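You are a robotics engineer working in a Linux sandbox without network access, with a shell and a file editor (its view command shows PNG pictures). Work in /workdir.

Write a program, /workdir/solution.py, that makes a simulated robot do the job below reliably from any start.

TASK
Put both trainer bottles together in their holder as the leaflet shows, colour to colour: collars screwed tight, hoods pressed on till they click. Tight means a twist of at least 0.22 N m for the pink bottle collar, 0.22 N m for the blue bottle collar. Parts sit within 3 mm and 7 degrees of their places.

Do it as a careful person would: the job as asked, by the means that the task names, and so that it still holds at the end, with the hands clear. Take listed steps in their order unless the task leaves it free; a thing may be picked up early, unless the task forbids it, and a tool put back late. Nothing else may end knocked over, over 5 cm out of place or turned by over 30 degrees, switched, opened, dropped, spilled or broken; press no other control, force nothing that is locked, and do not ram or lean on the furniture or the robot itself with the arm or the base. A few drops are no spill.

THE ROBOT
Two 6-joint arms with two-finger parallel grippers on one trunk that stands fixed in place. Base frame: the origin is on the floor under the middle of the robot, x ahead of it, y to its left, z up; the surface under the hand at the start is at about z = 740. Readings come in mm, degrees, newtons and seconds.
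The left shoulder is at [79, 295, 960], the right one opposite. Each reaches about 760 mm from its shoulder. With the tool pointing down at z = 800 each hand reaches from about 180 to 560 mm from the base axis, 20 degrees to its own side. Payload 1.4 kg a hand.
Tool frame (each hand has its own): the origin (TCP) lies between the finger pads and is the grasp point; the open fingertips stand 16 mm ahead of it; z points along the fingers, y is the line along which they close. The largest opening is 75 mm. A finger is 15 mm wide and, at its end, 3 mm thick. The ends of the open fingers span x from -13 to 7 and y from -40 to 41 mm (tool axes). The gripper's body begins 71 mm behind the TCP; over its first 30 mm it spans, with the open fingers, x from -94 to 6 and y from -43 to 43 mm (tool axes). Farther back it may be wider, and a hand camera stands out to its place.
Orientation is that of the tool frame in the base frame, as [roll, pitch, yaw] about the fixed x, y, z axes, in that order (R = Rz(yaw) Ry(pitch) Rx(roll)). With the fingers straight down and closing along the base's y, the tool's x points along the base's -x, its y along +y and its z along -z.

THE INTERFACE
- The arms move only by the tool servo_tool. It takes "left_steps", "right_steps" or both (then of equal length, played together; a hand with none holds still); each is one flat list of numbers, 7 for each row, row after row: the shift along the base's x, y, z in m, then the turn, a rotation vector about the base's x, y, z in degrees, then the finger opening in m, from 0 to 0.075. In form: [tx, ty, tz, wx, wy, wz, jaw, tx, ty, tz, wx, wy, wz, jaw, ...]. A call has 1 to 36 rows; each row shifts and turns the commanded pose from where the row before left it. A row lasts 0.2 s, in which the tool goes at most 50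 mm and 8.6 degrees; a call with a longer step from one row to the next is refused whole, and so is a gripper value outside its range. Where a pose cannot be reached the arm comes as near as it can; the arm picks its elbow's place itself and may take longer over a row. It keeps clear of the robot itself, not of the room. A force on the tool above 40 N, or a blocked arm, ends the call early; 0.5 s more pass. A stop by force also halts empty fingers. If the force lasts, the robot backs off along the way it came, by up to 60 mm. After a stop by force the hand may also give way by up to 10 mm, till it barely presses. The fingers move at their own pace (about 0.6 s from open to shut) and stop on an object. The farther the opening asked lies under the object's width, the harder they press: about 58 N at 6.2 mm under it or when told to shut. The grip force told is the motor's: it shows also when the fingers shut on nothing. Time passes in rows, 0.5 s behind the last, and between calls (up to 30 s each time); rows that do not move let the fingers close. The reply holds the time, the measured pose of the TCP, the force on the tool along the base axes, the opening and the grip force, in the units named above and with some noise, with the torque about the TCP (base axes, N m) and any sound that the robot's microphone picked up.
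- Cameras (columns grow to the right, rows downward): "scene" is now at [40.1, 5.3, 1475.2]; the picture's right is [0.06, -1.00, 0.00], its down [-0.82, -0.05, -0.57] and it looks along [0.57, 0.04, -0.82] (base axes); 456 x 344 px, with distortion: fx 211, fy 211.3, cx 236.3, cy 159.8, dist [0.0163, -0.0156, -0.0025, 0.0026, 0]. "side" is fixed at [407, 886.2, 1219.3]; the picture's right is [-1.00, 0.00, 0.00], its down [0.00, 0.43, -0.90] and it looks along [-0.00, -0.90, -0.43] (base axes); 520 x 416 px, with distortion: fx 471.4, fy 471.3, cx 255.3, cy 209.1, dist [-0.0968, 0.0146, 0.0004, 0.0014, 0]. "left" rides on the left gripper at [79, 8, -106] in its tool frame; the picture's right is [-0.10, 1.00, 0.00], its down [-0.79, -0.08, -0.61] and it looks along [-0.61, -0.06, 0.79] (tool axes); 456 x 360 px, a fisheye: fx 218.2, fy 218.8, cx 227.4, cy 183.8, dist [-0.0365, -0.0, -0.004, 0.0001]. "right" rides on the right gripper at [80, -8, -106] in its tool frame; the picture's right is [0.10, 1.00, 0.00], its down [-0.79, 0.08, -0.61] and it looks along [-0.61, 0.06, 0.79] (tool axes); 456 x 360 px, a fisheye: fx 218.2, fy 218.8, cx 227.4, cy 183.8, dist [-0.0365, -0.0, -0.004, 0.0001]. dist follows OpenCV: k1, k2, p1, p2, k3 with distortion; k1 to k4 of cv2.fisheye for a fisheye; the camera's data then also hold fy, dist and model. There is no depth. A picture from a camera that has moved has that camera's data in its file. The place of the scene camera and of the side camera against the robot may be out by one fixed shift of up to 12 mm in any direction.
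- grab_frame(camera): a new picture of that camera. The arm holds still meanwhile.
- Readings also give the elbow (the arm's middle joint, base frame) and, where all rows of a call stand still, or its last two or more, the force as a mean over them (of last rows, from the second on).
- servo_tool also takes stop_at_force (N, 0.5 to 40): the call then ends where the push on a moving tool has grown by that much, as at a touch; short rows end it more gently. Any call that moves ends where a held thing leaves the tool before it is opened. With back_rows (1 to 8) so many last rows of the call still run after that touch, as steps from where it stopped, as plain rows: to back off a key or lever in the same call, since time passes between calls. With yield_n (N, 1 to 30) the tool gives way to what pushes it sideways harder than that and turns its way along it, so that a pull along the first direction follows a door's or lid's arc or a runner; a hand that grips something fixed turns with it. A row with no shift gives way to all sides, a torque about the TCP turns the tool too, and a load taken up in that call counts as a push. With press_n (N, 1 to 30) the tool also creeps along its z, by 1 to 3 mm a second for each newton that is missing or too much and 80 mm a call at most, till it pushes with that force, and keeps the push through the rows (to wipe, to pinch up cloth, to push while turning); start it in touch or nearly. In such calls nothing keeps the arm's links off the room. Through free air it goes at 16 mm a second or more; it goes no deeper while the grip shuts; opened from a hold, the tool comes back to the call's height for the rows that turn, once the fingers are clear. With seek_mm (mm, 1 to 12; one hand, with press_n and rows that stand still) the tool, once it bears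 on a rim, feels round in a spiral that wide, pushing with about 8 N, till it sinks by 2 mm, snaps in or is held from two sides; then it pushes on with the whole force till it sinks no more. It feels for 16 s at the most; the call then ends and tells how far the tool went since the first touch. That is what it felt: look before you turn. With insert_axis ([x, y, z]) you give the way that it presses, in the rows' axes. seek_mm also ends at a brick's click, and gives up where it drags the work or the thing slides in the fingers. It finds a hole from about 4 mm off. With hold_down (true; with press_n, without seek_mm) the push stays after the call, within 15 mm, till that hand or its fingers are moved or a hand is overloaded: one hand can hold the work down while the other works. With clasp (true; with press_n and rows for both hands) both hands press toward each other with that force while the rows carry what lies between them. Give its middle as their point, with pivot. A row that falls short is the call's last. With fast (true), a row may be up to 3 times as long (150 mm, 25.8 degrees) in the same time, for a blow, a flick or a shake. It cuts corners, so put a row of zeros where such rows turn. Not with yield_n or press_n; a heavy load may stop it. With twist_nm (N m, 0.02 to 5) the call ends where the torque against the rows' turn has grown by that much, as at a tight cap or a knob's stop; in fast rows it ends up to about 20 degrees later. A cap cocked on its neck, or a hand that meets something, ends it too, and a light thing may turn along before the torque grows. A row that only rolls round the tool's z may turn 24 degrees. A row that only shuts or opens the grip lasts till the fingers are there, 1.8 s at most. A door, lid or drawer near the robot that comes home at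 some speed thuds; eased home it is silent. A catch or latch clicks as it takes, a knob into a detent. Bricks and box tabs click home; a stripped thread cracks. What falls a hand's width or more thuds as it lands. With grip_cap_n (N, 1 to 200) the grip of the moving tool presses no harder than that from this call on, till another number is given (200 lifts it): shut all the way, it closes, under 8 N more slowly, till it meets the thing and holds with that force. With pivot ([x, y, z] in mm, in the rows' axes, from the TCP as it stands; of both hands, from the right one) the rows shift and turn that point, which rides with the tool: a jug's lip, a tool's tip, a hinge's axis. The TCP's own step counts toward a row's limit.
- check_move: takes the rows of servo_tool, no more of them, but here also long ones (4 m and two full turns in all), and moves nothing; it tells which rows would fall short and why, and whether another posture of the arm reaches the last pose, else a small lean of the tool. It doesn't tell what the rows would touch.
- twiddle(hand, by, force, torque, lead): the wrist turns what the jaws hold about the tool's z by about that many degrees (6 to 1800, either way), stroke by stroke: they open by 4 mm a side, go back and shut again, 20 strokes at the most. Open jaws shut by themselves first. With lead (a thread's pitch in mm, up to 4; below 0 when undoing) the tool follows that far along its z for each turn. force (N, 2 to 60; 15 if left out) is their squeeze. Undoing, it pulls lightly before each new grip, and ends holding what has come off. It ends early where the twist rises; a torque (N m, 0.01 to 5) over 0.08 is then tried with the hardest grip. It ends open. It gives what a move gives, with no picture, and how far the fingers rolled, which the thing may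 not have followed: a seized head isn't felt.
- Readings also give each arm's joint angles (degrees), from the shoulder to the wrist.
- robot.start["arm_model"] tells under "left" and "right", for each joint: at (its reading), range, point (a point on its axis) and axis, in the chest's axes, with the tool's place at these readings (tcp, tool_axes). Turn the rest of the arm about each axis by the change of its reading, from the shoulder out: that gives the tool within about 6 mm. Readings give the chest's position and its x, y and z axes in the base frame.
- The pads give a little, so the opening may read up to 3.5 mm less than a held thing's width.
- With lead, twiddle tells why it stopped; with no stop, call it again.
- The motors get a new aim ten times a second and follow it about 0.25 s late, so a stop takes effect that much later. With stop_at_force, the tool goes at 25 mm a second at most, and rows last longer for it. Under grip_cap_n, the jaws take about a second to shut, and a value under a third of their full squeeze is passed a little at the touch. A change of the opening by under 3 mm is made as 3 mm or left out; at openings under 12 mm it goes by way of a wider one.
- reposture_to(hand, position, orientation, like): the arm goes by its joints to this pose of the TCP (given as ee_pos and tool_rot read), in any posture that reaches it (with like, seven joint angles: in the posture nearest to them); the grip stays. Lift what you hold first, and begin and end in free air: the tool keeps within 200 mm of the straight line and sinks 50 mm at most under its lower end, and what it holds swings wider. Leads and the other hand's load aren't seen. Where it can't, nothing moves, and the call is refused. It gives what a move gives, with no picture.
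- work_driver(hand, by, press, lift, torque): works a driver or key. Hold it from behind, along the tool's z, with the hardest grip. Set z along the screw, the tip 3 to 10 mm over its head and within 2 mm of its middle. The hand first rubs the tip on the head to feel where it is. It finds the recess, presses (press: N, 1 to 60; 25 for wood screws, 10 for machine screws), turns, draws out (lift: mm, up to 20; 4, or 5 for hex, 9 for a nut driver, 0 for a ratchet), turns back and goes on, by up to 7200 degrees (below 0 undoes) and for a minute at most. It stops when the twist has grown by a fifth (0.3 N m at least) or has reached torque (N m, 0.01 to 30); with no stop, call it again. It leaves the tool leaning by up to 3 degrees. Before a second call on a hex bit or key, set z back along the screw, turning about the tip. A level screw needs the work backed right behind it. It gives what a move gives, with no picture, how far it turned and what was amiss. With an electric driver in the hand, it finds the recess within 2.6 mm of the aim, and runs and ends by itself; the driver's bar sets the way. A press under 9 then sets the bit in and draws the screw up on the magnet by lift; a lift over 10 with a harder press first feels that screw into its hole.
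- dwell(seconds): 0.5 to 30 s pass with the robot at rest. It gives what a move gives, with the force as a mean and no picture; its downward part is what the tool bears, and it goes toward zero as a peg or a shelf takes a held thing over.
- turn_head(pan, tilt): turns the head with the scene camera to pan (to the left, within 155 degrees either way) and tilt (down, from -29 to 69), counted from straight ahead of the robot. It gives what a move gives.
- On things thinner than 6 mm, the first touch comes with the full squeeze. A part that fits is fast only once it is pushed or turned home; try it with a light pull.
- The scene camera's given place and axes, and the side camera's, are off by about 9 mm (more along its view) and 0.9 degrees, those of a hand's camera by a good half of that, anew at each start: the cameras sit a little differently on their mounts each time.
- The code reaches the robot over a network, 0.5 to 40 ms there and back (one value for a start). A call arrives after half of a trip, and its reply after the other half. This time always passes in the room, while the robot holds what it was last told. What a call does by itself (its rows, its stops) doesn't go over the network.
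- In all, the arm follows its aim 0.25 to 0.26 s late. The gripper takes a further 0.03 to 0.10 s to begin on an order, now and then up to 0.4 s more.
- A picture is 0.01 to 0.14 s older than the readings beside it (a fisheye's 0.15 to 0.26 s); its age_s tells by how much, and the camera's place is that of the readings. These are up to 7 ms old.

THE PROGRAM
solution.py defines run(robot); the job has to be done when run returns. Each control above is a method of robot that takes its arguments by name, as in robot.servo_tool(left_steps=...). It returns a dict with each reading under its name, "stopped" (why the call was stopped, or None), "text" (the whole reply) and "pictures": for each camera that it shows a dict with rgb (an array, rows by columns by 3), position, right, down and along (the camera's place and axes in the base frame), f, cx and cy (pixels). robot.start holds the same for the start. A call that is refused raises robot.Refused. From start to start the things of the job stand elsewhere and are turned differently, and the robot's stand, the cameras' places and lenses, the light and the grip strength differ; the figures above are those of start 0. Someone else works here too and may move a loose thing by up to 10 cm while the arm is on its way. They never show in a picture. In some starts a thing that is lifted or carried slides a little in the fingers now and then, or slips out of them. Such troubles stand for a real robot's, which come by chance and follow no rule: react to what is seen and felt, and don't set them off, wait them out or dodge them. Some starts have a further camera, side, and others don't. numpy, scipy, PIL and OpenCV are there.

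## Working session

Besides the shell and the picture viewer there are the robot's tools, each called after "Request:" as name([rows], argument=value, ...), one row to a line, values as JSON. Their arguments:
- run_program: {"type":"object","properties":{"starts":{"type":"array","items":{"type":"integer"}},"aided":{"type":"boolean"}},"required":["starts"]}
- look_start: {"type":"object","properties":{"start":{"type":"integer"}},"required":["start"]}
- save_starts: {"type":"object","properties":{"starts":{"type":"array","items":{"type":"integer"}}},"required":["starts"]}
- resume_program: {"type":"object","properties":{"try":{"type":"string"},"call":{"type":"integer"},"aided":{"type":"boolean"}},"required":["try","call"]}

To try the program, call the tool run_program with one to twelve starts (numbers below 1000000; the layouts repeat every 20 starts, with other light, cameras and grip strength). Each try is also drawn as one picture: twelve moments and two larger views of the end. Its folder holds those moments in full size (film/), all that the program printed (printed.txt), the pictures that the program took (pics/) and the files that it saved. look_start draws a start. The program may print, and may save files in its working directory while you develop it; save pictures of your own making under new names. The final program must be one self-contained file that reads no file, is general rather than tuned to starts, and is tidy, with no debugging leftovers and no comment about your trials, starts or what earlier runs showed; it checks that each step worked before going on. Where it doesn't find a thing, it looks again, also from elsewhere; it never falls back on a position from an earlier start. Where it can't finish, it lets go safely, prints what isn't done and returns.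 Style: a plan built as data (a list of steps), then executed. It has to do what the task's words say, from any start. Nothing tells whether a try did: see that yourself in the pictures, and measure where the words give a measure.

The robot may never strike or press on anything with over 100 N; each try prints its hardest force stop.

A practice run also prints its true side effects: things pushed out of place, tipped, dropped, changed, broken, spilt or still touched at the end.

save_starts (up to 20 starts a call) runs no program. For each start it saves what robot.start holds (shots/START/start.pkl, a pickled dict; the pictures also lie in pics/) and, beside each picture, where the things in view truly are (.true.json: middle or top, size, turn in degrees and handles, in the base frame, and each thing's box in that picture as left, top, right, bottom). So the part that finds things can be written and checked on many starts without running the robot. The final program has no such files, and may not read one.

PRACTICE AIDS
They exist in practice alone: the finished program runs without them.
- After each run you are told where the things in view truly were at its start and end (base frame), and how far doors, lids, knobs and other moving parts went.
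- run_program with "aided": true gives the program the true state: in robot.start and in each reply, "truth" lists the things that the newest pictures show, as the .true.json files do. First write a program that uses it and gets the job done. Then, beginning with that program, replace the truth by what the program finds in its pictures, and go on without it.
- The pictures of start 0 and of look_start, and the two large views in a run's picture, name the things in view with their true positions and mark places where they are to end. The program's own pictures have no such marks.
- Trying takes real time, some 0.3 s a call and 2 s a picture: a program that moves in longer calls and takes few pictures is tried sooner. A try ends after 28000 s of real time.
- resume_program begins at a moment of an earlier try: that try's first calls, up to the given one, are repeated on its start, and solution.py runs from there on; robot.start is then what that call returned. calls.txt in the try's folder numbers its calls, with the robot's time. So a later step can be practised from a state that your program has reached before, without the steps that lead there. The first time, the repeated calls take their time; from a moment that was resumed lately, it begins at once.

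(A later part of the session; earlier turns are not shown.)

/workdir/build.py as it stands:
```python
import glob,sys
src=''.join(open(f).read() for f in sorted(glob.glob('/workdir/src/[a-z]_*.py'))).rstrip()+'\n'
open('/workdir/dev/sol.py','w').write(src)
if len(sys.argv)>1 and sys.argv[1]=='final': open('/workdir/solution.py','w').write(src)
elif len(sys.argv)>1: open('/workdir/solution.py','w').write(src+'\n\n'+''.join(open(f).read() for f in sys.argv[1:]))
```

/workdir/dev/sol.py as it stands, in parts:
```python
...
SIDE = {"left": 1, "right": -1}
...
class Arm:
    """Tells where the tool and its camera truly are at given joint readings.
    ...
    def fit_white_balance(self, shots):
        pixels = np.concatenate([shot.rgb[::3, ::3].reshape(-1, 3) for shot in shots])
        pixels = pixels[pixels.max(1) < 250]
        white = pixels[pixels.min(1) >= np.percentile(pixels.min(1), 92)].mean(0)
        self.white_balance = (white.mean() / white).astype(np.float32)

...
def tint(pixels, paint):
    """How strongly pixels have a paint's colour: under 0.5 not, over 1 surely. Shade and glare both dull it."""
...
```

```bash
cd /workdir; cat src/g_skills.py
```

```text
# ---------------------------------------------------------------- the job

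IN_GRIP = np.r_[np.radians([1., 2., 1.5]), 1.3, .6, 1.3]
PITCH, RESISTANCE, TWIST = 3., .19, .38
TWIST_GRIP, PUSH_GRIP, HOLDS = 60, 36, (16, 21, 26, 32, 40)
PUSH_STEP, MOST_PUSH, MOST_SINK = 4., 33., 10.
MISSES = [(0, 0, 0), (0, 0, 0), (1.2, 0, 0), (-.6, 1, 0), (-.6, -1, 0), (0, 0, 0)]


class Worker(Rig):
    """The steps of the job and the moves that they are made of."""

    def watch(self, hands, *parts):
        """The best support for one of the parts in the hands' pictures; full if they can't show any."""
        return max((seen[part] for seen in map(self.look, hands) for part in parts if part in seen), default=1.)

    def offset(self, part):
        return part.pose.p - self.world.seat(part).p

    def squeezing(self, hand, width):
        return abs(self.arms[hand].jaw - width) < 5 and self.reading[hand + "_grip_force"] > 2

    def post(self, way, part):
        """Sets the other hand where its camera sees the seat and it is out of the way."""
        world, how, seat = self.world, HANDLING[part.kind], self.world.seat(part).p
        tools = [way.tool(seat + UP * rise) for rise in np.linspace(0, how.clear + 20, 6)]
        tools += [way.tool(seat + UP * rise, turned) for turned in range(way.stroke, 0, -20) for rise in (0, 40)]
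        visits = [self.postures(way.hand, tool) for tool in tools] + [self.arms[way.hand].q]
        stack, hand = [world.parts[part.colour, "well"], *world.stack(part.colour)], OTHER[way.hand]
        post = plan_view(world, hand, seat + UP * how.rim, heading(way.tool(seat, way.stroke / 2)), visits, stack)
        self.withdraw(hand)
        self.jaw[hand] = OPEN
        self.travel(hand, rest_posture(hand) if post is None else post)

    def still_there(self, hand, part):
        """Tells whether the hand's camera shows a standing part (or its stack) at its place, or a little beside it."""
        if part.fitted:
            return self.watch([hand], *self.world.stack(part.colour)) > SURE
        self.world.loosen([part], spread(1, 2, 2, 1))
        return (self.watch([hand], part) > SEEN
                or self.world.refit([self.shoot(hand)], part, [levelled(part.pose)], spread(1, 8, 6, 2), SEEN))

    def approach(self, hand, part, grip, way_in):
        """Brings the tool to a pose in a part's frame by sight, along the way in, or round the part if it is at it."""
        arm, stops = self.arms[hand], 0

        def goal(share):
            return (levelled(part.pose) @ grip).moved(share * way_in)

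        start, end = (wrap(heading(tool) - bearing(hand, part.pose.p), 360) for tool in (arm.tool(), goal(0)))
        angles = np.radians(np.linspace(start - end, 0, int(abs(end - start) / 7.7) + 2))
        swing = [goal(0).turned(rz(angle), part.pose.p).moved(3 * UP) for angle in angles]
        if hand in self.way_out and arm.tool().apart(swing[0]) < 12:
            self.glide(hand, *swing, pace=ROW_SHIFT)
        else:
            self.travel(hand, self.postures(hand, goal(1)))
            if not self.still_there(hand, part):
                raise Stuck(f"the {part} is not where it was")
            self.way_out[hand] = goal(1)
            self.glide(hand, goal(.5))
            if not self.still_there(hand, part):
                raise Stuck(f"the {part} is not where it was")
            stops += bool(self.glide(hand, goal(0), pace=10, stop_at_force=10))
        self.way_out[hand] = goal(1)
        self.look(hand)
        for _ in range(3):
            if stops < 2 and norm(arm.tool().p - goal(0).p) > 1.5:
                stops += bool(self.glide(hand, goal(0), stop_at_force=10))
        if norm(arm.tool().p - goal(0).p) > 6:
            raise Stuck(f"the {hand} hand does not get to the {part}")

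    def shut(self, hand, part, force):
        """Shuts the fingers on a part, higher up if they meet something wider."""
        width = HANDLING[part.kind].width
        for _ in range(3):
            if part.kind in SOFT:
                self.pinch(hand, width)
            else:
                self.fingers(hand, 0, force)
            if self.squeezing(hand, width):
                return
            wider = self.arms[hand].jaw > width
            self.fingers(hand, opening(part))
            if not wider:
                break
            self.glide(hand, self.arms[hand].tool().moved(2 * UP))
        raise Stuck(f"the fingers did not get the {part}")

    def grasp(self, hand, part, grip, rise, force):
        """Gets a part between the fingers; from then on it goes with the hand."""
        arm = self.arms[hand]
        self.jaw[hand] = opening(part)
        self.approach(hand, part, grip, rise * UP)
        self.shut(hand, part, force)
        place = arm.tool().inverse() @ part.pose
        place.p -= (place.apply(UP * HANDLING[part.kind].grasp)[1]) * np.array([0, 1, 0])
        self.world.put(part, place, IN_GRIP, arm)

    def release(self, part, pose, deviations):
        hand = part.arm.hand
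        self.fingers(hand, opening(part))
        self.world.put(part, pose, deviations)
        self.way_out[hand] = self.arms[hand].tool().moved(UP * (part.shape.top - HANDLING[part.kind].grasp + 30))

    def holding(self, part):
        """Tells by the fingers and by sight whether a part is still in the hand, and how it sits there."""
        hand, how = part.arm.hand, HANDLING[part.kind]
        if not self.squeezing(hand, how.width):
            return False
        self.world.loosen([part], IN_GRIP)
        if self.watch([hand], part) > SURE:
            return True
        tool = part.arm.tool()
        guesses = [part.pose.turned(expm(tool.R[:, 1] * np.radians(swing)), tool.apply(PINCH)).moved(-slid * UP)
                   for swing in (0, -12, 12, -25, 25) for slid in (0, 5, 10)]
        shots = [self.shoot(either) for either in SIDE]
        return (self.world.refit(shots, part, guesses, spread(5, 5, 4, 4), SURE)
                or self.world.refit(shots, part, guesses[:1], spread(3, 3, 2, 2), SEEN))

    def check_hold(self, part):
        if not self.holding(part):
            raise Stuck(f"the {part} has left the hand")

    def hand_pose(self, part, height):
        """The tool pose that holds the part upright at a height over its seat."""
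        seat, pose = self.world.seat(part), part.pose
        yaw = pose.yaw + (wrap(seat.yaw - pose.yaw, np.pi) if part.kind == "ring" else 0)
        return Pose(rz(yaw), seat.p + UP * height) @ part.place.inverse()

    def bring(self, part, height):
        """Moves a held part to a height over its seat and looks at it from both hands."""
        hand = part.arm.hand
        self.glide(hand, self.hand_pose(part, height), pace=10)
        self.astray(hand)
        if self.watch([hand, OTHER[hand]], part) < SURE:
            self.check_hold(part)

    def line_up(self, part, height, tolerance):
        for _ in range(3):
            self.bring(part, height)
            if norm(self.offset(part)[:2]) < tolerance and self.offset(part)[2] > height - 3 and part.pose.lean < 2:
                break

    def take(self, part):
        hand, tilt, grip = plan_take(self.world, part, self.tried[part])
        self.withdraw(hand)
        self.grasp(hand, part, grip, lift_of(self.world, part), HANDLING[part.kind].force)
        self.tried[part].append((hand, tilt))
        self.withdraw(hand)
        self.check_hold(part)

    def carry(self, part):
        """Takes a held part to above its seat and makes sure that the seat is there."""
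        world, hand = self.world, part.arm.hand
        way = plan_put(world, hand, part, part.place.inverse())
        if way.merit == -np.inf:
            self.put_back(part)
            raise Stuck(f"no way to the seat of the {part} with this grip")
        self.post(way, part)
        world.unsettle()
        host = [world.parts[part.colour, "well"], *world.stack(part.colour)][-1]
        seen = [self.look(OTHER[hand])]
        self.travel(hand, self.postures(hand, way.tool(world.seat(part).p + UP * (HANDLING[part.kind].clear + 20))))
        self.check_hold(part)
        seen.append(self.look(hand))
        if max((s[host] for s in seen if host in s), default=1) < SEEN:
            raise Stuck(f"the {host} is not where it was")
        return way

    def put_on(self, part):
        """Lines a held part up over its seat and lowers it; where it catches, it is lifted and aimed anew."""
        how, hand = HANDLING[part.kind], part.arm.hand
        self.way_out[hand] = self.hand_pose(part, how.clear + 20)
        if how.clear > how.mouth + 10:
            self.line_up(part, how.clear + 5, 3)
        self.bring(part, how.mouth + 12)
        for miss in MISSES:
            self.line_up(part, how.mouth + 4, 1.4)
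            if norm(self.offset(part)[:2]) > 3.5:
                continue
            self.sink(hand, self.hand_pose(part, how.drop).moved(miss))
            self.world.loosen([part], IN_GRIP)
            self.world.unsettle()
            self.watch(SIDE, part)
            if self.offset(part)[2] < how.rest:
                return
        raise Stuck(f"the {part} does not go on")

    def put_back(self, part):
        """Sets a held part down where it was taken from, or else where it is."""
        arm, rise = part.arm, HANDLING[part.kind].lift + 10
        goal = self.taken_from[part] @ part.place.inverse()
        try:
            self.travel(arm.hand, self.postures(arm.hand, goal.moved(UP * rise)))
        except Stuck:
            goal = arm.tool().moved(UP * (self.taken_from[part].p - part.pose.p))
        with suppress(Stuck):
            self.sink(arm.hand, goal)
        self.release(part, part.pose, spread(3, 3, 2, 2))

    def fit(self, part):
        """Step: puts a part on its seat; a collar is started on its thread and a hood is pressed till it clicks."""
        if not part.arm:
            self.taken_from[part] = levelled(part.pose)
            self.take(part)
        way = self.carry(part)
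        self.heard = ""
        self.put_on(part)
        if part.kind == "hood":
            self.press(part)
        part.fitted, hand, seat = True, way.hand, self.world.seat(part).p
        if part.kind == "collar":
            return self.twist(part, way.stroke, START_PUSH)
        self.release(part, Pose(part.pose.R, np.r_[part.pose.p[:2], seat[2]]), spread(3, 3, 1.5, 2))
        self.withdraw(hand)
        support, offset = self.watch(SIDE, part), self.offset(part)
        if part.kind != "hood" and (support < SEEN or norm(offset[:2]) > 2.6 or offset[2] > 3.5 or part.pose.lean > 6):
            part.fitted = False
            raise Stuck(f"the {part} does not sit right")

    def press(self, hood):
        """Pushes a held hood down till it clicks. The soft wrist would slide it aside, which each step makes up for."""
        arm, hand = hood.arm, hood.arm.hand
        self.fingers(hand, 0, PUSH_GRIP)
        q = self.postures(hand, self.hand_pose(hood, self.offset(hood)[2]))
        unseen = arm.give() * arm.torques(q)
        step = forward(hand, q)[0].gap(forward(hand, arm.pushing(q, PUSH_STEP))[0])
        for _ in range(14):
            push = self.reading[hand + "_contact_force"][2]
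            *aside, sunk = read_pose(self.reading, hand).gap(forward(hand, q - push * unseen)[0])
            if "snap" in self.heard or push > MOST_PUSH or sunk > MOST_SINK:
                break
            self.send({hand: between(self.aim[hand], self.aim[hand].nudged(step + .8 * np.r_[aside, 0]), 2)}, rest=2)
        self.relax(hand)
        self.world.unsettle()
        if "snap" not in self.heard:
            raise Stuck(f"the {hood} has not clicked")

    def spiral(self, collar, degrees, pace):
        """The tool's poses for turning a held collar clockwise down its thread."""
        height, axis = self.offset(collar)[2], self.world.seat(collar).p
        start, angles = self.hand_pose(collar, height), np.linspace(0, degrees, int(degrees / pace) + 2)
        return [start.turned(rz(-np.radians(a)), axis).moved(-UP * np.clip(height, 0, PITCH * a / 360)) for a in angles]

    def let_collar_go(self, collar):
        pose = upright(self.world.seat(collar).p + UP * max(self.offset(collar)[2], 0))
        self.relax(collar.arm.hand)
        self.release(collar, pose, spread(.5, 1, .5, 1.2))
        self.world.unsettle(2)

    def twist(self, collar, degrees, push):
        """Turns a held collar and lets it go; the push keeps the bottle from turning while the thread runs freely."""
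        path = self.spiral(collar, degrees, 7.7)
        stretches = [path[:2]] + [path[k:k + 7] for k in range(2, len(path), 7)]
        for stopped in self.bear(collar.arm.hand, stretches, push, twist_nm=.3):
            if stopped:
                break
        self.let_collar_go(collar)

    def grasp_collar(self, collar, way, turned=0.):
        grip = levelled(collar.pose).inverse() @ way.tool(collar.pose.p, turned)
        self.grasp(way.hand, collar, grip, 45, TWIST_GRIP)

    def handles(self, colour, hand):
        """The direction of a ring's handles in degrees, by sight; if they hardly show, a hand looks from elsewhere."""
        world, ring = self.world, self.world.parts[colour, "ring"]
        for attempt, least in enumerate((SURE, SURE, SEEN)):
            if attempt:
                seat, stack = world.seat(ring).p, [world.parts[colour, "well"], *world.stack(colour)]
                sight = np.degrees(azimuth(seat - self.arms[hand].camera().p))
                post = plan_view(world, hand, seat - 20 * UP, sight, None, stack)
                self.travel(hand, rest_posture(hand) if post is None else post)
            shots = [self.shoot(either) for either in SIDE]
            for shot in shots:
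                world.observe(shot, [part for part in world.known() if part is not ring])
            guesses = [upright(world.seat(ring).p, degrees) for degrees in range(0, 180, 6)]
            if world.refit(shots, ring, guesses, spread(1, 6, 1.5, 1.5), least):
                for shot in shots:
                    world.observe(shot, [ring])
                return np.degrees(ring.pose.yaw)
        raise Stuck(f"the handles of the {ring} don't show")

    def screw_down(self, collar):
        """Step: screws a collar down till the bottle turns along with it."""
        way = plan_strokes(self.world, collar)
        self.post(way, collar)
        before = self.handles(collar.colour, way.hand)
        for _ in range(int(1400 / way.stroke)):
            self.grasp_collar(collar, way)
            self.twist(collar, way.stroke, SCREW_PUSH)
            after = self.handles(collar.colour, way.hand)
            if (before - after + 15) % 180 - 15 > .7 * way.stroke and self.offset(collar)[2] < 2:
                return
            before = after
        if self.offset(collar)[2] > 2:
            raise Stuck(f"the {collar} does not go down its thread")

    def turn_bottle(self, collar, direction, tolerance):
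        """Turns a bottle by its collar, always the tightening way, till the handles point in a direction (degrees)."""
        way = plan_strokes(self.world, collar)
        for stroke in range(12):
            error = (self.handles(collar.colour, way.hand) - direction + tolerance) % 180 - tolerance
            if error < tolerance:
                return
            if not stroke:
                self.post(way, collar)
            turn = min(error, way.stroke)
            self.grasp_collar(collar, way, (way.stroke - turn) / 2)
            self.twist(collar, turn, 2)
        raise Stuck(f"the {collar.colour} bottle does not turn as it should")

    def torque(self, hand, axis):
        """The twist on a hand about an upright line, N m."""
        lever = (self.arms[hand].tool().p - axis) / 1000
        return self.reading[hand + "_wrist_torque"][2] + np.cross(lever, self.reading[hand + "_contact_force"])[2]

    def tighten(self, collar):
        """Step: one hand holds the bottle while the other one tightens its collar."""
        world, bottle = self.world, self.world.parts[collar.colour, "bottle"]
        hold, way = plan_tightening(world, collar)
        self.turn_bottle(collar, hold.spin, 10)
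        for hand in SIDE:
            self.withdraw(hand)
            self.jaw[hand] = opening(collar)
        self.travel(way.hand, self.postures(way.hand, way.tool(collar.pose.p + 45 * UP)))
        tool = hold.tool(bottle.pose.p)
        grip = levelled(bottle.pose).inverse() @ tool
        bound = 0
        for _ in range(8 + 120 // way.stroke):
            self.approach(hold.hand, bottle, grip, -SIDE_APPROACH * tool.R[:, 2])
            self.grasp_collar(collar, way)
            tight, binds = self.wring(collar, way, WRING_PUSH + 3 * min(bound, 1))
            self.fingers(hold.hand, opening(bottle))
            self.let_collar_go(collar)
            bound += binds
            if tight and (not binds or bound > 2):
                self.withdraw(way.hand)
                return self.withdraw(hold.hand)
        raise Stuck(f"the {collar} does not get tight")

    def wring(self, collar, way, push):
        """Bears down on a held collar, takes the bottle with the other hand and turns by one stroke at most.

        The thread runs freely only under a firm push and a light hold, so the hold grows only when the bottle slips.
        Tells whether the full twist is felt, and whether the thread binds: a collar that is home turns back easily.
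        """
        holder, axis = OTHER[way.hand], self.world.seat(collar).p
        start, angle = self.hand_pose(collar, self.offset(collar)[2]), 0.
        steps = self.bear(way.hand, iter(lambda: [start.turned(rz(-np.radians(angle)), axis)], None), push, rest=3)

        def turn(*shifts):
            """Turns by each of so many degrees; the twist that the two hands then feel."""
            nonlocal angle
            for shift in shifts:
                angle += shift
                next(steps)
            return (self.torque(way.hand, axis) - self.torque(holder, axis)) / 2

        turn(0, 0)
        self.shut(holder, self.world.parts[collar.colour, "bottle"], HOLDS[0])
        self.world.unsettle()
        while turn(3) < RESISTANCE:
            if angle > way.stroke:
                return False, False
        binds = turn(-3.5, -3.5) < -RESISTANCE or turn(-3) < -RESISTANCE
        holds, twist, end = iter(HOLDS[1:]), turn(3), angle + 15
        while twist < TWIST and angle < end:
            before, twist = twist, turn(1 if twist > RESISTANCE else 2)
            if before > RESISTANCE and twist < min(before + .04, TWIST):
                self.fingers(holder, 0, next(holds, HOLDS[-1]))
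        return twist >= TWIST, binds

    def align(self, ring):
        """Step: turns a bottle till its handles lie along the holder."""
        collar = self.world.parts[ring.colour, "collar"]
        self.turn_bottle(collar, np.degrees(self.world.seat(ring).yaw), 2.5)

    def check(self, hood):
        """Step: makes sure that a finished bottle still wears its hood and has its handles along the holder."""
        collar = self.world.parts[hood.colour, "collar"]
        self.post(plan_strokes(self.world, collar), collar)
        self.world.unsettle()
        if self.watch(SIDE, hood) < SEEN:
            raise Stuck(f"the {hood} is not on its bottle")
        self.turn_bottle(collar, np.degrees(self.world.seat(hood).yaw), 4)

    def recover(self):
        """After a mishap: keeps what is safely in a hand, lets go of the rest, and looks where things are."""
        for part in self.world.known():
            if part.arm and part.fitted:
                self.let_collar_go(part)
            elif part.arm and not self.squeezing(part.arm.hand, HANDLING[part.kind].width):
                self.fingers(part.arm.hand, OPEN)
                part.place = part.arm = None
        for hand, arm in self.arms.items():
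            if not load_balls(self.world, arm) and self.jaw[hand] == 0 and arm.jaw > 5:
                self.fingers(hand, min(OPEN, arm.jaw + 15))
        for hand in SIDE:
            self.withdraw(hand)
        self.search()

    def finish(self):
        """Sets down whatever is still in a hand and takes both hands clear."""
        for part in self.world.known():
            if part.arm:
                self.put_back(part)
        for hand in SIDE:
            self.withdraw(hand)
        for hand in SIDE:
            self.travel(hand, rest_posture(hand))


PLAN = ([("fit", colour, kind) for kind in ("bottle", "ring", "straw", "teat") for colour in COLOURS]
        + [(action, colour, kind) for colour in COLOURS
           for action, kind in (("fit", "collar"), ("screw_down", "collar"), ("tighten", "collar"), ("align", "ring"))]
        + [(action, colour, "hood") for action in ("fit", "check") for colour in COLOURS])
TRIES = 5


def execute(worker, plan, done):
    """Works through the plan. A step that fails is tried again, and so is one whose part has come off."""
    parts, failures = worker.world.parts, dict.fromkeys(plan, 0)
    while len(done) < len(plan) and max(failures.values()) < TRIES:
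        step = action, colour, kind = next(step for step in plan if step not in done)
        try:
            if failures[step]:
                worker.recover()
                done -= {other for other in done if not parts[other[1:]].fitted}
                if step != next(other for other in plan if other not in done):
                    continue
            for part in (parts[colour, kind], parts["pink", "well"], parts["blue", "well"]):
                if part.place is None:
                    raise Stuck(f"the {part} has not been found")
            getattr(worker, action)(parts[colour, kind])
            done.add(step)
        except Exception as trouble:
            failures[step] += 1
            print(f"{action} {colour} {kind}: {trouble}")


def run(robot):
    worker, done = Worker(robot), set()
    for phase in (worker.survey, lambda: execute(worker, PLAN, done), worker.finish):
        try:
            phase()
        except Exception as trouble:
            print(f"Held up: {trouble}")
    left = [" ".join(step).replace("_", " ") for step in PLAN if step not in done]
    print("Not done: " + ", ".join(left) if left else "Both bottles are put together.")
```

```bash
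cd /workdir; python3 build.py >/dev/null; cp solution.py /tmp/solution_025.py; cat > t_wb3.py <<'EOF'
import sys,glob,os; sys.path.insert(0,'/workdir/dev')
from sol import *
np.set_printoptions(precision=3, suppress=True, linewidth=200)
class A: pass
class S:
    def __init__(s,f): s.rgb=cv2.imread(f)[...,::-1].copy()
for d in sorted(glob.glob('runs/025*')):
    for h in SIDE:
        F=sorted(glob.glob(d+f'/pics/*_{h}.png'))[1:7]
        shots=[S(f) for f in F]; a=A(); Arm.fit_white_balance(a,shots); w=a.white_balance
        px=np.concatenate([s.rgb.reshape(-1,3) for s in shots])
        lap=np.mean([np.percentile(abs(cv2.Laplacian(cv2.GaussianBlur(s.rgb.mean(2),(0,0),.6),cv2.CV_64F)),99) for s in shots])
        print(d[5:],h[:1],w,'blue %.2f pink %.2f clip all %.3f any %.3f'%(tint(255*w,'blue'),tint(255*w,'pink'),(px.min(1)>248).mean(),(px.max(1)>=250).mean()),'median',np.median(px,0),'sharp %.1f'%lap)
EOF
python3 t_wb3.py; cmp solution.py /tmp/solution_025.py
```

```text
025_start141 l [1.007 0.991 1.002] blue -0.08 pink 0.25 clip all 0.005 any 0.009 median [152. 148. 139.] sharp 50.2
025_start141 r [0.942 0.996 1.07 ] blue 2.19 pink -0.80 clip all 0.000 any 0.017 median [143. 129. 113.] sharp 81.2
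025_start142 l [0.999 0.988 1.014] blue 0.25 pink 0.17 clip all 0.001 any 0.003 median [157. 147. 129.] sharp 42.8
025_start142 r [0.96  0.984 1.061] blue 1.73 pink -0.35 clip all 0.021 any 0.107 median [179. 164. 142.] sharp 28.5
025_start143 l [0.963 0.99  1.051] blue 1.52 pink -0.40 clip all 0.003 any 0.037 median [165. 148. 129.] sharp 51.0
025_start143 r [0.969 0.968 1.069] blue 1.72 pink 0.01 clip all 0.146 any 0.350 median [213. 201. 174.] sharp 37.1
025_start144 l [0.948 0.995 1.063] blue 1.98 pink -0.70 clip all 0.000 any 0.029 median [166. 154. 133.] sharp 79.4
025_start144 r [0.965 0.972 1.07 ] blue 1.80 pink -0.11 clip all 0.052 any 0.183 median [184. 176. 149.] sharp 47.6
025_start145 l [0.94  0.996 1.072] blue 2.26 pink -0.83 clip all 0.001 any 0.007 median [131. 108.  87.] sharp 54.4
025_start145 r [0.954 0.986 1.066] blue 1.92 pink -0.47 clip all 0.000 any 0.006 median [130. 115.  96.] sharp 64.7
025_start146 l [0.948 0.996 1.062] blue 1.96 pink -0.72 clip all 0.000 any 0.015 median [157. 138. 117.] sharp 85.0
025_start146 r [0.976 0.988 1.038] blue 1.08 pink -0.19 clip all 0.006 any 0.008 median [153. 143. 121.] sharp 32.8
025_start147 l [0.999 0.99  1.011] blue 0.20 pink 0.13 clip all 0.000 any 0.000 median [131. 132. 119.] sharp 42.2
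025_start147 r [1.046 0.975 0.983] blue -1.08 pink 1.06 clip all 0.000 any 0.006 median [131. 143. 130.] sharp 45.3
025_start148 l [1.004 0.991 1.005] blue 0.02 pink 0.18 clip all 0.024 any 0.042 median [160. 153. 143.] sharp 46.5
025_start148 r [0.972 0.995 1.036] blue 1.10 pink -0.34 clip all 0.008 any 0.049 median [175. 168. 153.] sharp 80.7
025_start150 l [0.993 0.995 1.012] blue 0.34 pink -0.04 clip all 0.015 any 0.030 median [167. 163. 153.] sharp 57.1
025_start150 r [0.991 0.996 1.013] blue 0.38 pink -0.08 clip all 0.014 any 0.020 median [154. 151. 142.] sharp 52.1
025_start154 l [1.003 0.991 1.006] blue 0.06 pink 0.17 clip all 0.005 any 0.009 median [151. 147. 133.] sharp 38.7
025_start154 r [0.978 0.987 1.037] blue 1.00 pink -0.13 clip all 0.000 any 0.000 median [135. 131. 113.] sharp 54.1
025_start157 l [0.93  0.981 1.105] blue 3.01 pink -0.77 clip all 0.000 any 0.081 median [184. 166. 138.] sharp 70.2
025_start157 r [0.959 0.989 1.058] blue 1.71 pink -0.45 clip all 0.000 any 0.001 median [157. 148. 125.] sharp 37.9
025_start160 l [0.982 0.994 1.025] blue 0.73 pink -0.17 clip all 0.004 any 0.009 median [134. 119. 105.] sharp 58.9
025_start160 r [0.957 1.    1.047] blue 1.55 pink -0.64 clip all 0.000 any 0.000 median [121. 107.  94.] sharp 39.7
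```

```bash
cd /workdir; cat build.py; ls -la solution.py; wc -l solution.py; cat > t_wb4.py <<'EOF'
import sys,glob,os; sys.path.insert(0,'/workdir/dev')
from sol import *
class A: pass
class S:
    def __init__(s,f): s.rgb=cv2.imread(f)[...,::-1].copy()
d='runs/025_start143'; h='right'
F=sorted(glob.glob(d+f'/pics/*_{h}.png'))
a=A(); Arm.fit_white_balance(a,[S(f) for f in F[1:7]]); w=a.white_balance
rows=[]
for n in ('010','086','124','129'):
    rgb=S(d+f'/pics/{n}_right.png').rgb
    old=rgb*w
    new=np.minimum(old,255*w.min())
    m=[np.repeat((255*np.clip(2*tint(i,'blue')-.7,0,1))[...,None],3,2) for i in (old,new)]
    rows.append(np.hstack([rgb]+m))
cv2.imwrite('v/wb143.png',np.vstack(rows).astype(np.uint8)[...,::-1])
EOF
python3 t_wb4.py
```

```text
import glob,sys
src=''.join(open(f).read() for f in sorted(glob.glob('/workdir/src/[a-z]_*.py'))).rstrip()+'\n'
open('/workdir/dev/sol.py','w').write(src)
if len(sys.argv)>1 and sys.argv[1]=='final': open('/workdir/solution.py','w').write(src)
elif len(sys.argv)>1: open('/workdir/solution.py','w').write(src+'\n\n'+''.join(open(f).read() for f in sys.argv[1:]))
-rw-r--r-- 1 agent agent 101795 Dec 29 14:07 solution.py
2061 solution.py
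```

View /workdir/v/wb143.png

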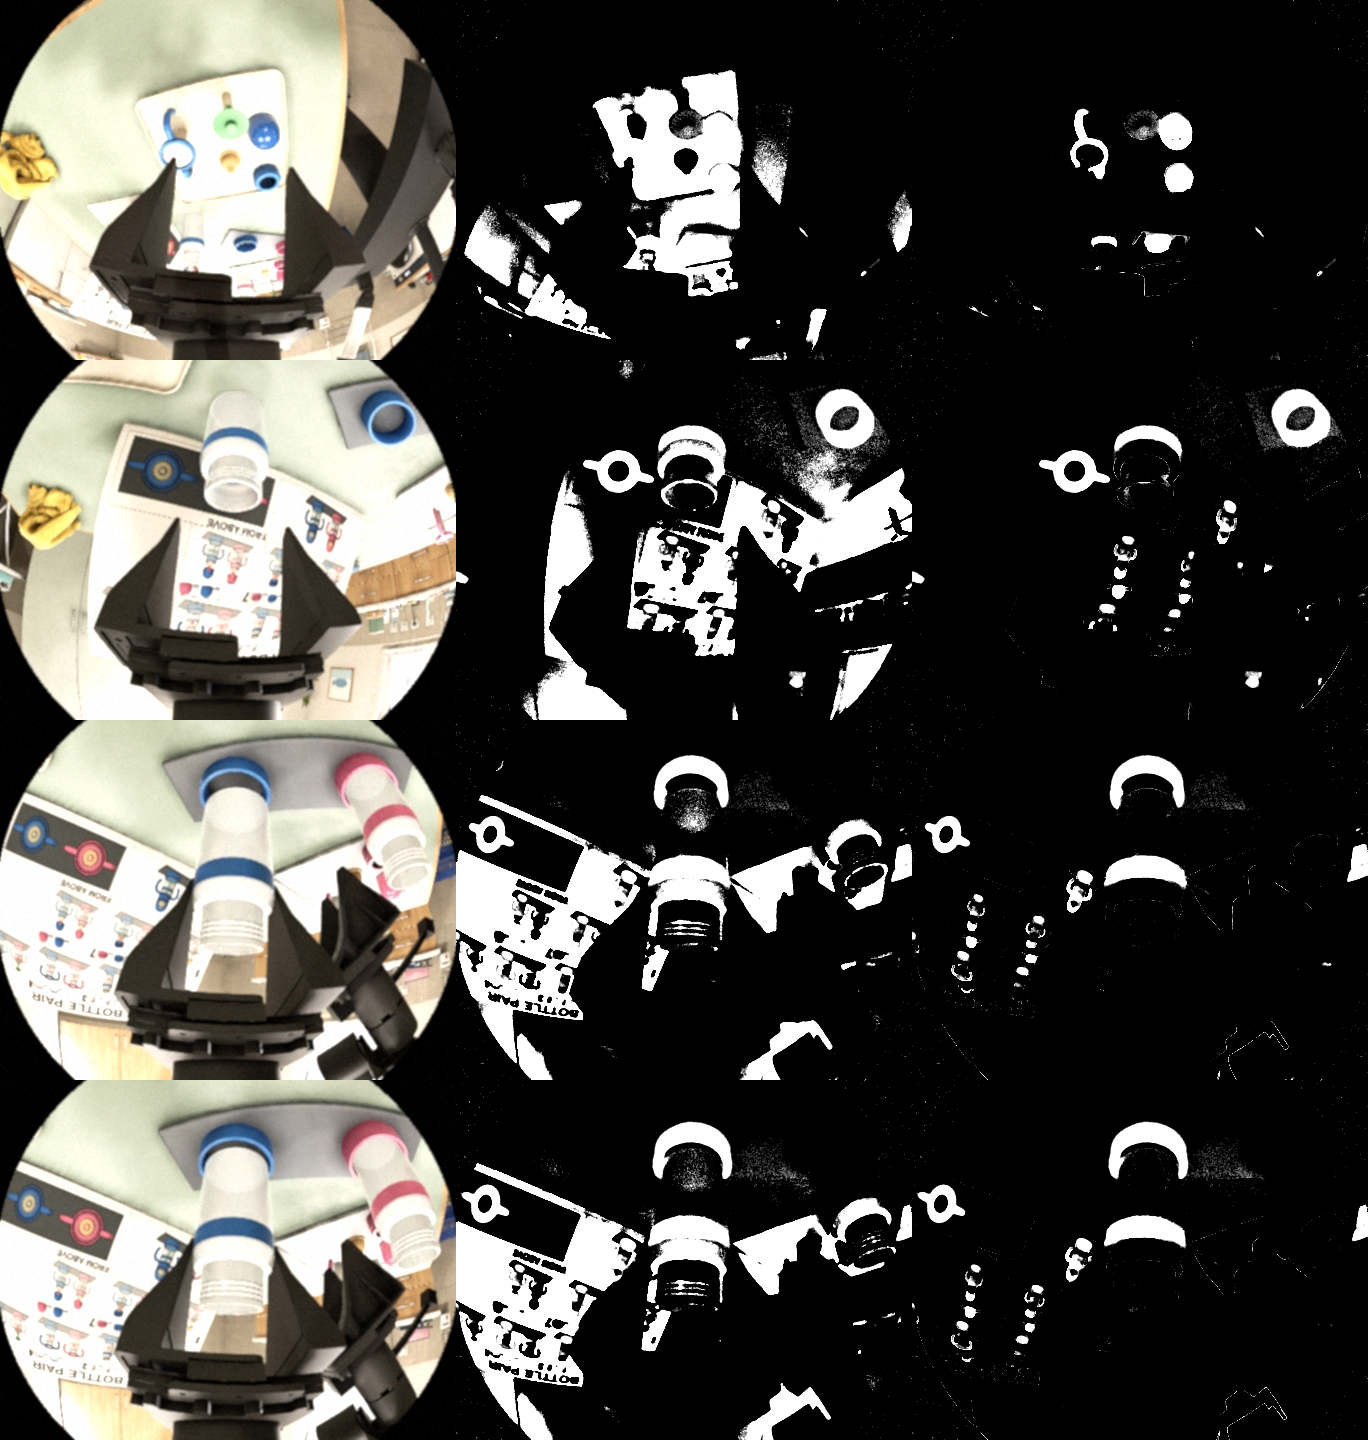

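```bash
cd /workdir; cat t_sv2.py; echo -----; cat t_sv.py; echo ----; cat ed.py; ls shots | tr '\n' ' '; nproc; ls dev
```

```text
from t_sv import *
import glob
def prep(d):
    r=Run(d); w=World(r.start); shots=survey_shots(r,w); f=d+'/cal.pkl'
    if os.path.exists(f): thaw(w,pickle.load(open(f,'rb')))
    else: w.calibrate(shots); pickle.dump(freeze(w),open(f,'wb'))
    T={}
    for c in list(r.calls.values())[:18]:
        for t in c[3].get('truth',[]): T[t['name'],round(t['centre'][1]/50)]=t
    return w,shots,list(T.values())
RUNS=sorted(glob.glob('/workdir/runs/00[67]_*'))
def one(d):
    w,shots,T=prep(d); t=time.time(); o=w.find(shots,list(w.parts.values()),standing,8); t=time.time()-t
    sup={}
    for s in shots:
        for p,v in w.observe(s).items(): sup.setdefault(p,[]).append(v)
    for k in ('straw','teat'): w.sort_by_colour(k)
    e=errors(w,T); m=np.median([v[:3] for v in e.values()],0)
    tp=truth_poses(T); good=lambda p,pose:min(norm((pose.p-m-q.p)[:2]) for q in tp[p.colour,p.kind])<15
    best={}
    for s,p,pose,z in o:
        if good(p,pose): key=(p.kind,p.paint,round(pose.p[1]/150) if p.kind in('straw','teat') else 0); best[key]=max(best.get(key,0),s)
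    bad=max([(s,str(p)) for s,p,pose,z in o if not good(p,pose) and all(norm((pose.p-m-q.p)[:2])>25 for Q in tp.values() for q in Q)]+[(0,'')])
    return f"{d[-11:]} t{t:.0f} miss {[str(p) for p in w.parts.values() if p.place is None]} wrong {[k for k,v in e.items() if norm(v[:2]-m[:2])>12]} gauge {m} weakest {[(k[1],k[0],round(v,2)) for k,v in sorted(best.items(),key=lambda kv:kv[1])[:3]]} ghost {bad[0]:.2f} {bad[1]}".replace('np.float64','')
if __name__=='__main__':
    from multiprocessing import Pool
    for x in Pool(2).imap(one,RUNS): print(x)
-----
from lk import *
def survey_shots(r,w):
    shots=[]; last=None
    for n,name,kw,e in r.calls.values():
        if name=='servo_tool': last=e
        elif len(shots)<12:
            h=kw['camera']; shots.append(Shot(w.arms[h],cv2.imdecode(e['png'],1),inverse(h,read_pose(last,h)),last[h+'_gripper_width']))
    return shots
if __name__=='__main__':
    r=Run(sys.argv[1]); w=World(r.start); shots=survey_shots(r,w); w.calibrate(shots)
    o=w.find(shots,list(w.parts.values()),standing,8)
    for s,p,pose,z in o: print('%.2f'%s,p,pose.p,z)
    print([str(p) for p in w.parts.values() if p.place is None])
    grid([np.ascontiguousarray(s.rgb[::-1,::-1,::-1]) for s in shots[::2]],3)
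----
def sub(f,*pairs):
    s=open(f).read()
    for a,b in pairs:
        assert s.count(a)==1,(f,a,s.count(a))
        s=s.replace(a,b)
    open(f,'w').write(s)
def span(f,a,b,new):
    s=open(f).read(); i=s.index(a); j=s.index(b,i) if b else len(s)
    open(f,'w').write(s[:i]+new+s[j:])
0 1 10 11 12 13 14 15 16 17 18 19 2 3 4 5 6 7 8 9 2
__pycache__
base.py
calib.py
cam.py
hooks.py
sol.py
tools.py
track.py
x1.py
x10.py
x11.py
x12.py
x13.py
x14.py
x2.py
x3.py
x4.py
x5.py
x6.py
x7.py
x8.py
x9.py
```

Request:
save_starts(starts=[200,201,202,203,204,205,206,207,208,209,210,211,212,213,214,215,216,217,218,219])

```text
shots/200: start.pkl, pics/000_scene.true.json, pics/000_right.true.json, pics/000_left.true.json, pics/000_side.true.json
shots/201: start.pkl, pics/000_scene.true.json, pics/000_right.true.json, pics/000_left.true.json, pics/000_side.true.json
shots/202: start.pkl, pics/000_scene.true.json, pics/000_right.true.json, pics/000_left.true.json, pics/000_side.true.json
shots/203: start.pkl, pics/000_scene.true.json, pics/000_right.true.json, pics/000_left.true.json, pics/000_side.true.json
shots/204: start.pkl, pics/000_scene.true.json, pics/000_right.true.json, pics/000_left.true.json, pics/000_side.true.json
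shots/205: start.pkl, pics/000_scene.true.json, pics/000_right.true.json, pics/000_left.true.json, pics/000_side.true.json
shots/206: start.pkl, pics/000_scene.true.json, pics/000_right.true.json, pics/000_left.true.json, pics/000_side.true.json
shots/207: start.pkl, pics/000_scene.true.json, pics/000_right.true.json, pics/000_left.true.json, pics/000_side.true.json
shots/208: start.pkl, pics/000_scene.true.json, pics/000_right.true.json, pics/000_left.true.json, pics/000_side.true.json
shots/209: start.pkl, pics/000_scene.true.json, pics/000_right.true.json, pics/000_left.true.json, pics/000_side.true.json
shots/210: start.pkl, pics/000_scene.true.json, pics/000_right.true.json, pics/000_left.true.json, pics/000_side.true.json
shots/211: start.pkl, pics/000_scene.true.json, pics/000_right.true.json, pics/000_left.true.json, pics/000_side.true.json
shots/212: start.pkl, pics/000_scene.true.json, pics/000_right.true.json, pics/000_left.true.json, pics/000_side.true.json
shots/213: start.pkl, pics/000_scene.true.json, pics/000_right.true.json, pics/000_left.true.json, pics/000_side.true.json
shots/214: start.pkl, pics/000_scene.true.json, pics/000_right.true.json, pics/000_left.true.json, pics/000_side.true.json
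shots/215: start.pkl, pics/000_scene.true.json, pics/000_right.true.json, pics/000_left.true.json, pics/000_side.true.json
shots/216: start.pkl, pics/000_scene.true.json, pics/000_right.true.json, pics/000_left.true.json, pics/000_side.true.json
shots/217: start.pkl, pics/000_scene.true.json, pics/000_right.true.json, pics/000_left.true.json, pics/000_side.true.json
shots/218: start.pkl, pics/000_scene.true.json, pics/000_right.true.json, pics/000_left.true.json, pics/000_side.true.json
shots/219: start.pkl, pics/000_scene.true.json, pics/000_right.true.json, pics/000_left.true.json, pics/000_side.true.json
```

```bash
cd /workdir; cat lk.py; cat dev/hooks.py; cat dev/x14.py; ls runs/024_start111 runs/025_start143 | head -40; cat runs/025_start143/pics/010_right.json
```

```text
import sys,pickle; sys.path.insert(0,'/workdir/dev')
from tools import *
import re
src=open('/workdir/dev/hooks.py').read()
exec(src[:src.index('class Dev')])
def load(f):
    out=[]
    if not os.path.exists(f): return out
    with open(f,'rb') as h:
        while 1:
            try: out.append(pickle.load(h))
            except EOFError: return out
class Run:
    def __init__(s,d):
        s.d=d; s.calls={c[0]:c for c in load(d+'/calls.pkl')}; s.looks={l[0]:l for l in load(d+'/looks.pkl')}
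        n=int(re.search(r'start(\d+)',d).group(1))
        s.start=pickle.load(open(d+'/start.pkl','rb')) if os.path.exists(d+'/start.pkl') else pickle.load(open(f'/workdir/shots/{n}/start.pkl','rb'))
    def at(s,n,after=True):
        _,hand,b,a,sup=s.looks[n]; w=World(s.start); thaw(w,b)
        if after: thaw(w,a)
        arm=w.arms[hand]; return w,Shot(arm,cv2.imdecode(s.calls[n][3]['png'],1),arm.q,arm.jaw)
if __name__=='__main__':
    ims=[];runs={}
    for a in sys.argv[1:]:
        d,n=a.split(':'); r=runs.get(d) or runs.setdefault(d,Run('/workdir/runs/'+d)); raw=n.endswith('r'); n=int(n.rstrip('r')); w,s=r.at(n)
        im=np.ascontiguousarray(cv2.resize(s.rgb[:,:,::-1],None,fx=2,fy=2,interpolation=cv2.INTER_CUBIC)[::-1,::-1] if raw else overlay(w,s,2)); cv2.putText(im,a,(5,20),0,.7,(0,0,255),2); ims.append(im)
    grid(ims,2)
# ---- development harness
import pickle, os, time, sys, traceback
np.set_printoptions(precision=1, suppress=True, linewidth=200)
def P(*a):
    with open('out.txt','a') as f: print(*a,file=f)
class Proxy:
    """Counts the calls and logs them."""
    def __init__(s,robot,n=0): s.r=robot; s.start=robot.start; s.Refused=robot.Refused; s.n=n; s.truth=None; s.t=0; pickle.dump(robot.start,open('start.pkl','wb'))
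    def __getattr__(s,name):
        def call(**kw):
            r=getattr(s.r,name)(**kw); s.n+=1
            if r.get('truth'): s.truth=r['truth']
            s.t=r.get('time_s',s.t)
            e={k:v for k,v in r.items() if k not in('pictures','text','arm_model')}
            if name=='grab_frame': e['png']=cv2.imencode('.png',r['pictures'][kw['camera']]['rgb'])[1]
            else: e['text']=r.get('text')
            with open('calls.pkl','ab') as f: pickle.dump((s.n,name,kw,e),f)
            if r.get('stopped'): P('   STOP',s.n,r['stopped'])
            if r.get('heard'): P('   HEARD',s.n,r['heard'])
            if name!='grab_frame':
                odd=[l for l in (r.get('text') or '').split('\n') if not l.startswith(('left_','right_','time_s','chest','head pan','stops so far','left joints','right joints','heard'))]
                if odd: P('   TEXT',s.n,odd)
            return r
        return call
def freeze(w):
    return dict(x={h:a.x.copy() for h,a in w.arms.items()},q={h:(a.q.copy(),a.jaw) for h,a in w.arms.items()},cov=w.cov.astype(np.float64),last={a.hand:q for a,q in w.last_seen.items()},
        parts={k:(None if p.place is None else (p.place.R.copy(),p.place.p.copy()),p.arm.hand if p.arm else None,p.fitted,w.slot[p].start) for k,p in w.parts.items()},
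        stands={(p.colour,p.kind):s for p,s in w.stands.items()},back=w.back,trays={c:(t.R,t.p) for c,t in w.trays.items()},wb={h:a.white_balance for h,a in w.arms.items()},mount={h:(a.nominal_mount.R,a.nominal_mount.p) for h,a in w.arms.items()})
def thaw(w,d):
    for h,a in w.arms.items():
        a.x=d['x'][h].copy(); a.q,a.jaw=d['q'][h]; a.white_balance=d['wb'][h]; a.nominal_mount=Pose(*d['mount'][h]); w.last_seen[a]=d['last'][h]
    for k,p in w.parts.items():
        pl,h,p.fitted,st=d['parts'][k]; p.place=None if pl is None else Pose(pl[0].copy(),pl[1].copy()); p.arm=w.arms[h] if h else None; w.slot[p]=slice(st,st+6)
    if d['cov'] is not None: w.cov=d['cov'].copy()
    w.stands={w.parts[k]:s for k,s in d['stands'].items()}; w.back=d['back']; w.trays={c:Pose(*t) for c,t in d.get('trays',{}).items()}
def truth_of(T,part):
    key={'well':'holder','teat':'wide teat','straw':'straw','bottle':part.colour+' trainer','ring':part.colour+' handle','collar':part.colour+' bottle collar','hood':part.colour+' teat hood'}[part.kind]
    T=[t for t in T or [] if key in t['name']]
    if not T: return None
    t=min(T,key=lambda t:norm(np.array(t['centre'])-part.pose.p)); c=np.array(t['centre'],float)
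    if part.kind=='well': c=c+rz(np.radians(t['yaw']))[:,0]*(-65 if part.colour=='pink' else 65)
    return c,t
class Dev:
    def save_state(s,tag):
        pickle.dump(dict(n=s.robot.n,world=freeze(s.world),aim={h:(a.R,a.p) for h,a in s.aim.items()},jaw=dict(s.jaw),way_out={h:(a.R,a.p) for h,a in s.way_out.items()},taken={(p.colour,p.kind):(a.R,a.p) for p,a in s.taken_from.items()},heard=s.heard,extra=getattr(s,'extra',None)),open(f'state_{tag}.pkl','wb')); P(f'#### state {tag} call {s.robot.n} t={s.robot.t}')
    def load_state(s,path):
        d=pickle.load(open(path,'rb')); thaw(s.world,d['world']); s.aim={h:Pose(*a) for h,a in d['aim'].items()}; s.jaw=d['jaw']; s.robot.n=d['n']; s.extra=d['extra']; s.note(s.robot.start)
        s.way_out={h:Pose(*a) for h,a in d.get('way_out',{}).items()}; s.taken_from={s.world.parts[k]:Pose(*a) for k,a in d.get('taken',{}).items()}; s.heard=d.get('heard','')
    def look(s,hand):
        shot=s.shoot(hand); before=freeze(s.world); before['cov']=before['cov'].astype(np.float32); sup=s.world.observe(shot); after=freeze(s.world); after['cov']=None
        with open('looks.pkl','ab') as f: pickle.dump((s.robot.n,hand,before,after,{(p.colour,p.kind):v for p,v in sup.items()}),f)
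        txt=''
        for p in s.world.known():
            if p.arm and all(q.place is not None for q in s.world.parts.values() if q.kind in('well','bottle')):
                seat=s.world.seat(p); txt+=f' | held {p.kind} {sup.get(p,-1):.2f} in {p.place.p} lean {p.pose.lean:.1f} off {p.pose.p-seat.p}'
                a,b=truth_of(s.robot.truth,p),truth_of(s.robot.truth,s.world.parts[p.colour,'well' if p.kind=='bottle' else 'bottle'])
                if a and b: txt+=f" true {(a[0]-b[0])[:2]} z{a[1]['foot_top_z']} t{a[1]['tilt']}"
        P(f'  look {s.robot.n} {hand[0]}',' '.join(f'{p.colour[0]}{p.kind[:2]}{v*10:.0f}' for p,v in sup.items()),txt)
        return sup
    def report(s,colour=None):
        for p in s.world.known():
            a=truth_of(s.robot.truth,p)
            if colour is None or p.colour==colour and (p.fitted or p.kind=='well'):
                P('     ',p,p.pose.p,f'lean {p.pose.lean:.1f} yaw {np.degrees(p.pose.yaw):.0f}',*(() if a is None else ('true',a[0],a[1]['foot_top_z'],a[1]['yaw'],a[1]['tilt'])))
    def status(s,hand,tag=''):
        m=read_pose(s.reading,hand); g=m.gap(s.aim[hand]); r=s.reading
        P(f'   {tag} n{s.robot.n} z {s.arms[hand].tool().p[2]:.1f} lag {g[3:]} {np.degrees(g[:3])} F {r[hand+"_contact_force"]} T {r[hand+"_wrist_torque"]} w {r[hand+"_gripper_width"]} g {r[hand+"_grip_force"]}')
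    def yaws(s,c,kinds=KINDS):
        out=''
        for k in kinds:
            p=s.world.parts[c,k]; a=p.place is not None and truth_of(s.robot.truth,p)
            if a and (p.fitted or p.arm or k=='well'): out+=f" {k[:2]} {a[0]} y{a[1]['yaw']:.0f} t{a[1]['tilt']}"
        P('     T',out)
def resumed(cls,robot,d,tag):
    now=robot.start; p=Proxy(robot); p.start=pickle.load(open(f'/workdir/runs/{d}/start.pkl','rb')); pickle.dump(p.start,open('start.pkl','wb'))
    s=cls(p); p.start=now; s.load_state(f'/workdir/runs/{d}/state_{tag}.pkl'); return s
class X(Dev,Worker):
    watched=None
    def send(s,paths,rest=1,**kw):
        out=Worker.send(s,paths,rest,**kw)
        if s.watched:
            collar,h=s.watched; o=OTHER[h]; r=s.reading; ax=s.world.seat(collar).p
            s.log.append((s.robot.n,r[o+'_gripper_width'],r[o+'_grip_force'],r[h+'_contact_force'][2],round(float(s.torque(h,ax)),2),round(float(-s.torque(o,ax)),2),None))
        return out
    def fingers(s,hand,jaw,force=None):
        Worker.fingers(s,hand,jaw,force); s.status(hand,f'fingers {hand} {jaw} {force}')
    def sink(s,hand,goal):
        Worker.sink(s,hand,goal); s.status(hand,f'sunk to {goal.p[2]:.1f}')
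    def handles(s,colour,hand):
        y=Worker.handles(s,colour,hand); P('  handles',round(y,1)); return y
    def let_collar_go(s,collar):
        s.status(collar.arm.hand,'twisted'); Worker.let_collar_go(s,collar)
    def wring(s,collar,way,push):
        s.watched,s.log=(collar,way.hand),[]
        try: out=Worker.wring(s,collar,way,push)
        finally: s.watched=None
        P('  wring std',push,repr(s.log),tuple(map(bool,out))); print('wring',collar.colour,s.log[-1][4:6],tuple(map(int,out))); return out
    def recover(s):
        P('  RECOVER',s.robot.n); Worker.recover(s); s.report()
def logged(name):
    def f(s,part):
        P(f'===== {name} {part} call {s.robot.n} t={s.robot.t} cpu={time.process_time():.0f}')
        try: getattr(Worker,name)(s,part)
        except Exception as e: P('  FAIL',name,part,e,'' if isinstance(e,Stuck) else traceback.format_exc()); s.save_state(f'fail_{name}_{part.colour}_{part.kind}_{s.robot.n}'); raise
        s.save_state(f'{name}_{part.colour}_{part.kind}')
    return f
for _n in ('fit','screw_down','tighten','align','check'): setattr(X,_n,logged(_n))
def run(robot):
    s,done=X(Proxy(robot)),set()
    def survey(): s.survey(); s.save_state('survey'); s.report()
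    for phase in (survey, lambda: execute(s, PLAN, done), s.finish):
        try: phase()
        except Exception: P(traceback.format_exc()); print(traceback.format_exc()[-300:])
    s.report()
    print('left',[p for p in PLAN if p not in done],'t',s.robot.t,'calls',s.robot.n)
runs/024_start111:
calls.pkl
calls.txt
film
film.png
looks.pkl
out.txt
pics
printed.txt
solution.py
start.pkl
state_align_blue_ring.pkl
state_align_pink_ring.pkl
state_check_blue_hood.pkl
state_check_pink_hood.pkl
state_fail_fit_pink_teat_205.pkl
state_fit_blue_bottle.pkl
state_fit_blue_collar.pkl
state_fit_blue_hood.pkl
state_fit_blue_ring.pkl
state_fit_blue_straw.pkl
state_fit_blue_teat.pkl
state_fit_pink_bottle.pkl
state_fit_pink_collar.pkl
state_fit_pink_hood.pkl
state_fit_pink_ring.pkl
state_fit_pink_straw.pkl
state_fit_pink_teat.pkl
state_screw_down_blue_collar.pkl
state_screw_down_pink_collar.pkl
state_survey.pkl
state_tighten_blue_collar.pkl
state_tighten_pink_collar.pkl

runs/025_start143:
calls.txt
film
film.png
pics
printed.txt
{"position": [425.4, -486.5, 1049.8], "right": [-0.9848, 0.173, -0.0135], "down": [0.1174, 0.7216, 0.6822], "along": [0.1277, 0.6703, -0.731], "f": 218.2, "cx": 227.4, "cy": 183.8, "fy": 218.8, "dist": [-0.0365, -0.0, -0.004, 0.0001], "model": "fisheye", "age_s": 0.214}
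```

Request:
save_starts(starts=[220,221,222,223,224,225,226,227,228,229,230,231,232,233,234,235,236,237,238,239])

```text
shots/220: start.pkl, pics/000_scene.true.json, pics/000_right.true.json, pics/000_left.true.json, pics/000_side.true.json
shots/221: start.pkl, pics/000_scene.true.json, pics/000_right.true.json, pics/000_left.true.json, pics/000_side.true.json
shots/222: start.pkl, pics/000_scene.true.json, pics/000_right.true.json, pics/000_left.true.json, pics/000_side.true.json
shots/223: start.pkl, pics/000_scene.true.json, pics/000_right.true.json, pics/000_left.true.json, pics/000_side.true.json
shots/224: start.pkl, pics/000_scene.true.json, pics/000_right.true.json, pics/000_left.true.json, pics/000_side.true.json
shots/225: start.pkl, pics/000_scene.true.json, pics/000_right.true.json, pics/000_left.true.json, pics/000_side.true.json
shots/226: start.pkl, pics/000_scene.true.json, pics/000_right.true.json, pics/000_left.true.json, pics/000_side.true.json
shots/227: start.pkl, pics/000_scene.true.json, pics/000_right.true.json, pics/000_left.true.json, pics/000_side.true.json
shots/228: start.pkl, pics/000_scene.true.json, pics/000_right.true.json, pics/000_left.true.json, pics/000_side.true.json
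shots/229: start.pkl, pics/000_scene.true.json, pics/000_right.true.json, pics/000_left.true.json, pics/000_side.true.json
shots/230: start.pkl, pics/000_scene.true.json, pics/000_right.true.json, pics/000_left.true.json, pics/000_side.true.json
shots/231: start.pkl, pics/000_scene.true.json, pics/000_right.true.json, pics/000_left.true.json, pics/000_side.true.json
shots/232: start.pkl, pics/000_scene.true.json, pics/000_right.true.json, pics/000_left.true.json, pics/000_side.true.json
shots/233: start.pkl, pics/000_scene.true.json, pics/000_right.true.json, pics/000_left.true.json, pics/000_side.true.json
shots/234: start.pkl, pics/000_scene.true.json, pics/000_right.true.json, pics/000_left.true.json, pics/000_side.true.json
shots/235: start.pkl, pics/000_scene.true.json, pics/000_right.true.json, pics/000_left.true.json, pics/000_side.true.json
shots/236: start.pkl, pics/000_scene.true.json, pics/000_right.true.json, pics/000_left.true.json, pics/000_side.true.json
shots/237: start.pkl, pics/000_scene.true.json, pics/000_right.true.json, pics/000_left.true.json, pics/000_side.true.json
shots/238: start.pkl, pics/000_scene.true.json, pics/000_right.true.json, pics/000_left.true.json, pics/000_side.true.json
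shots/239: start.pkl, pics/000_scene.true.json, pics/000_right.true.json, pics/000_left.true.json, pics/000_side.true.json
```

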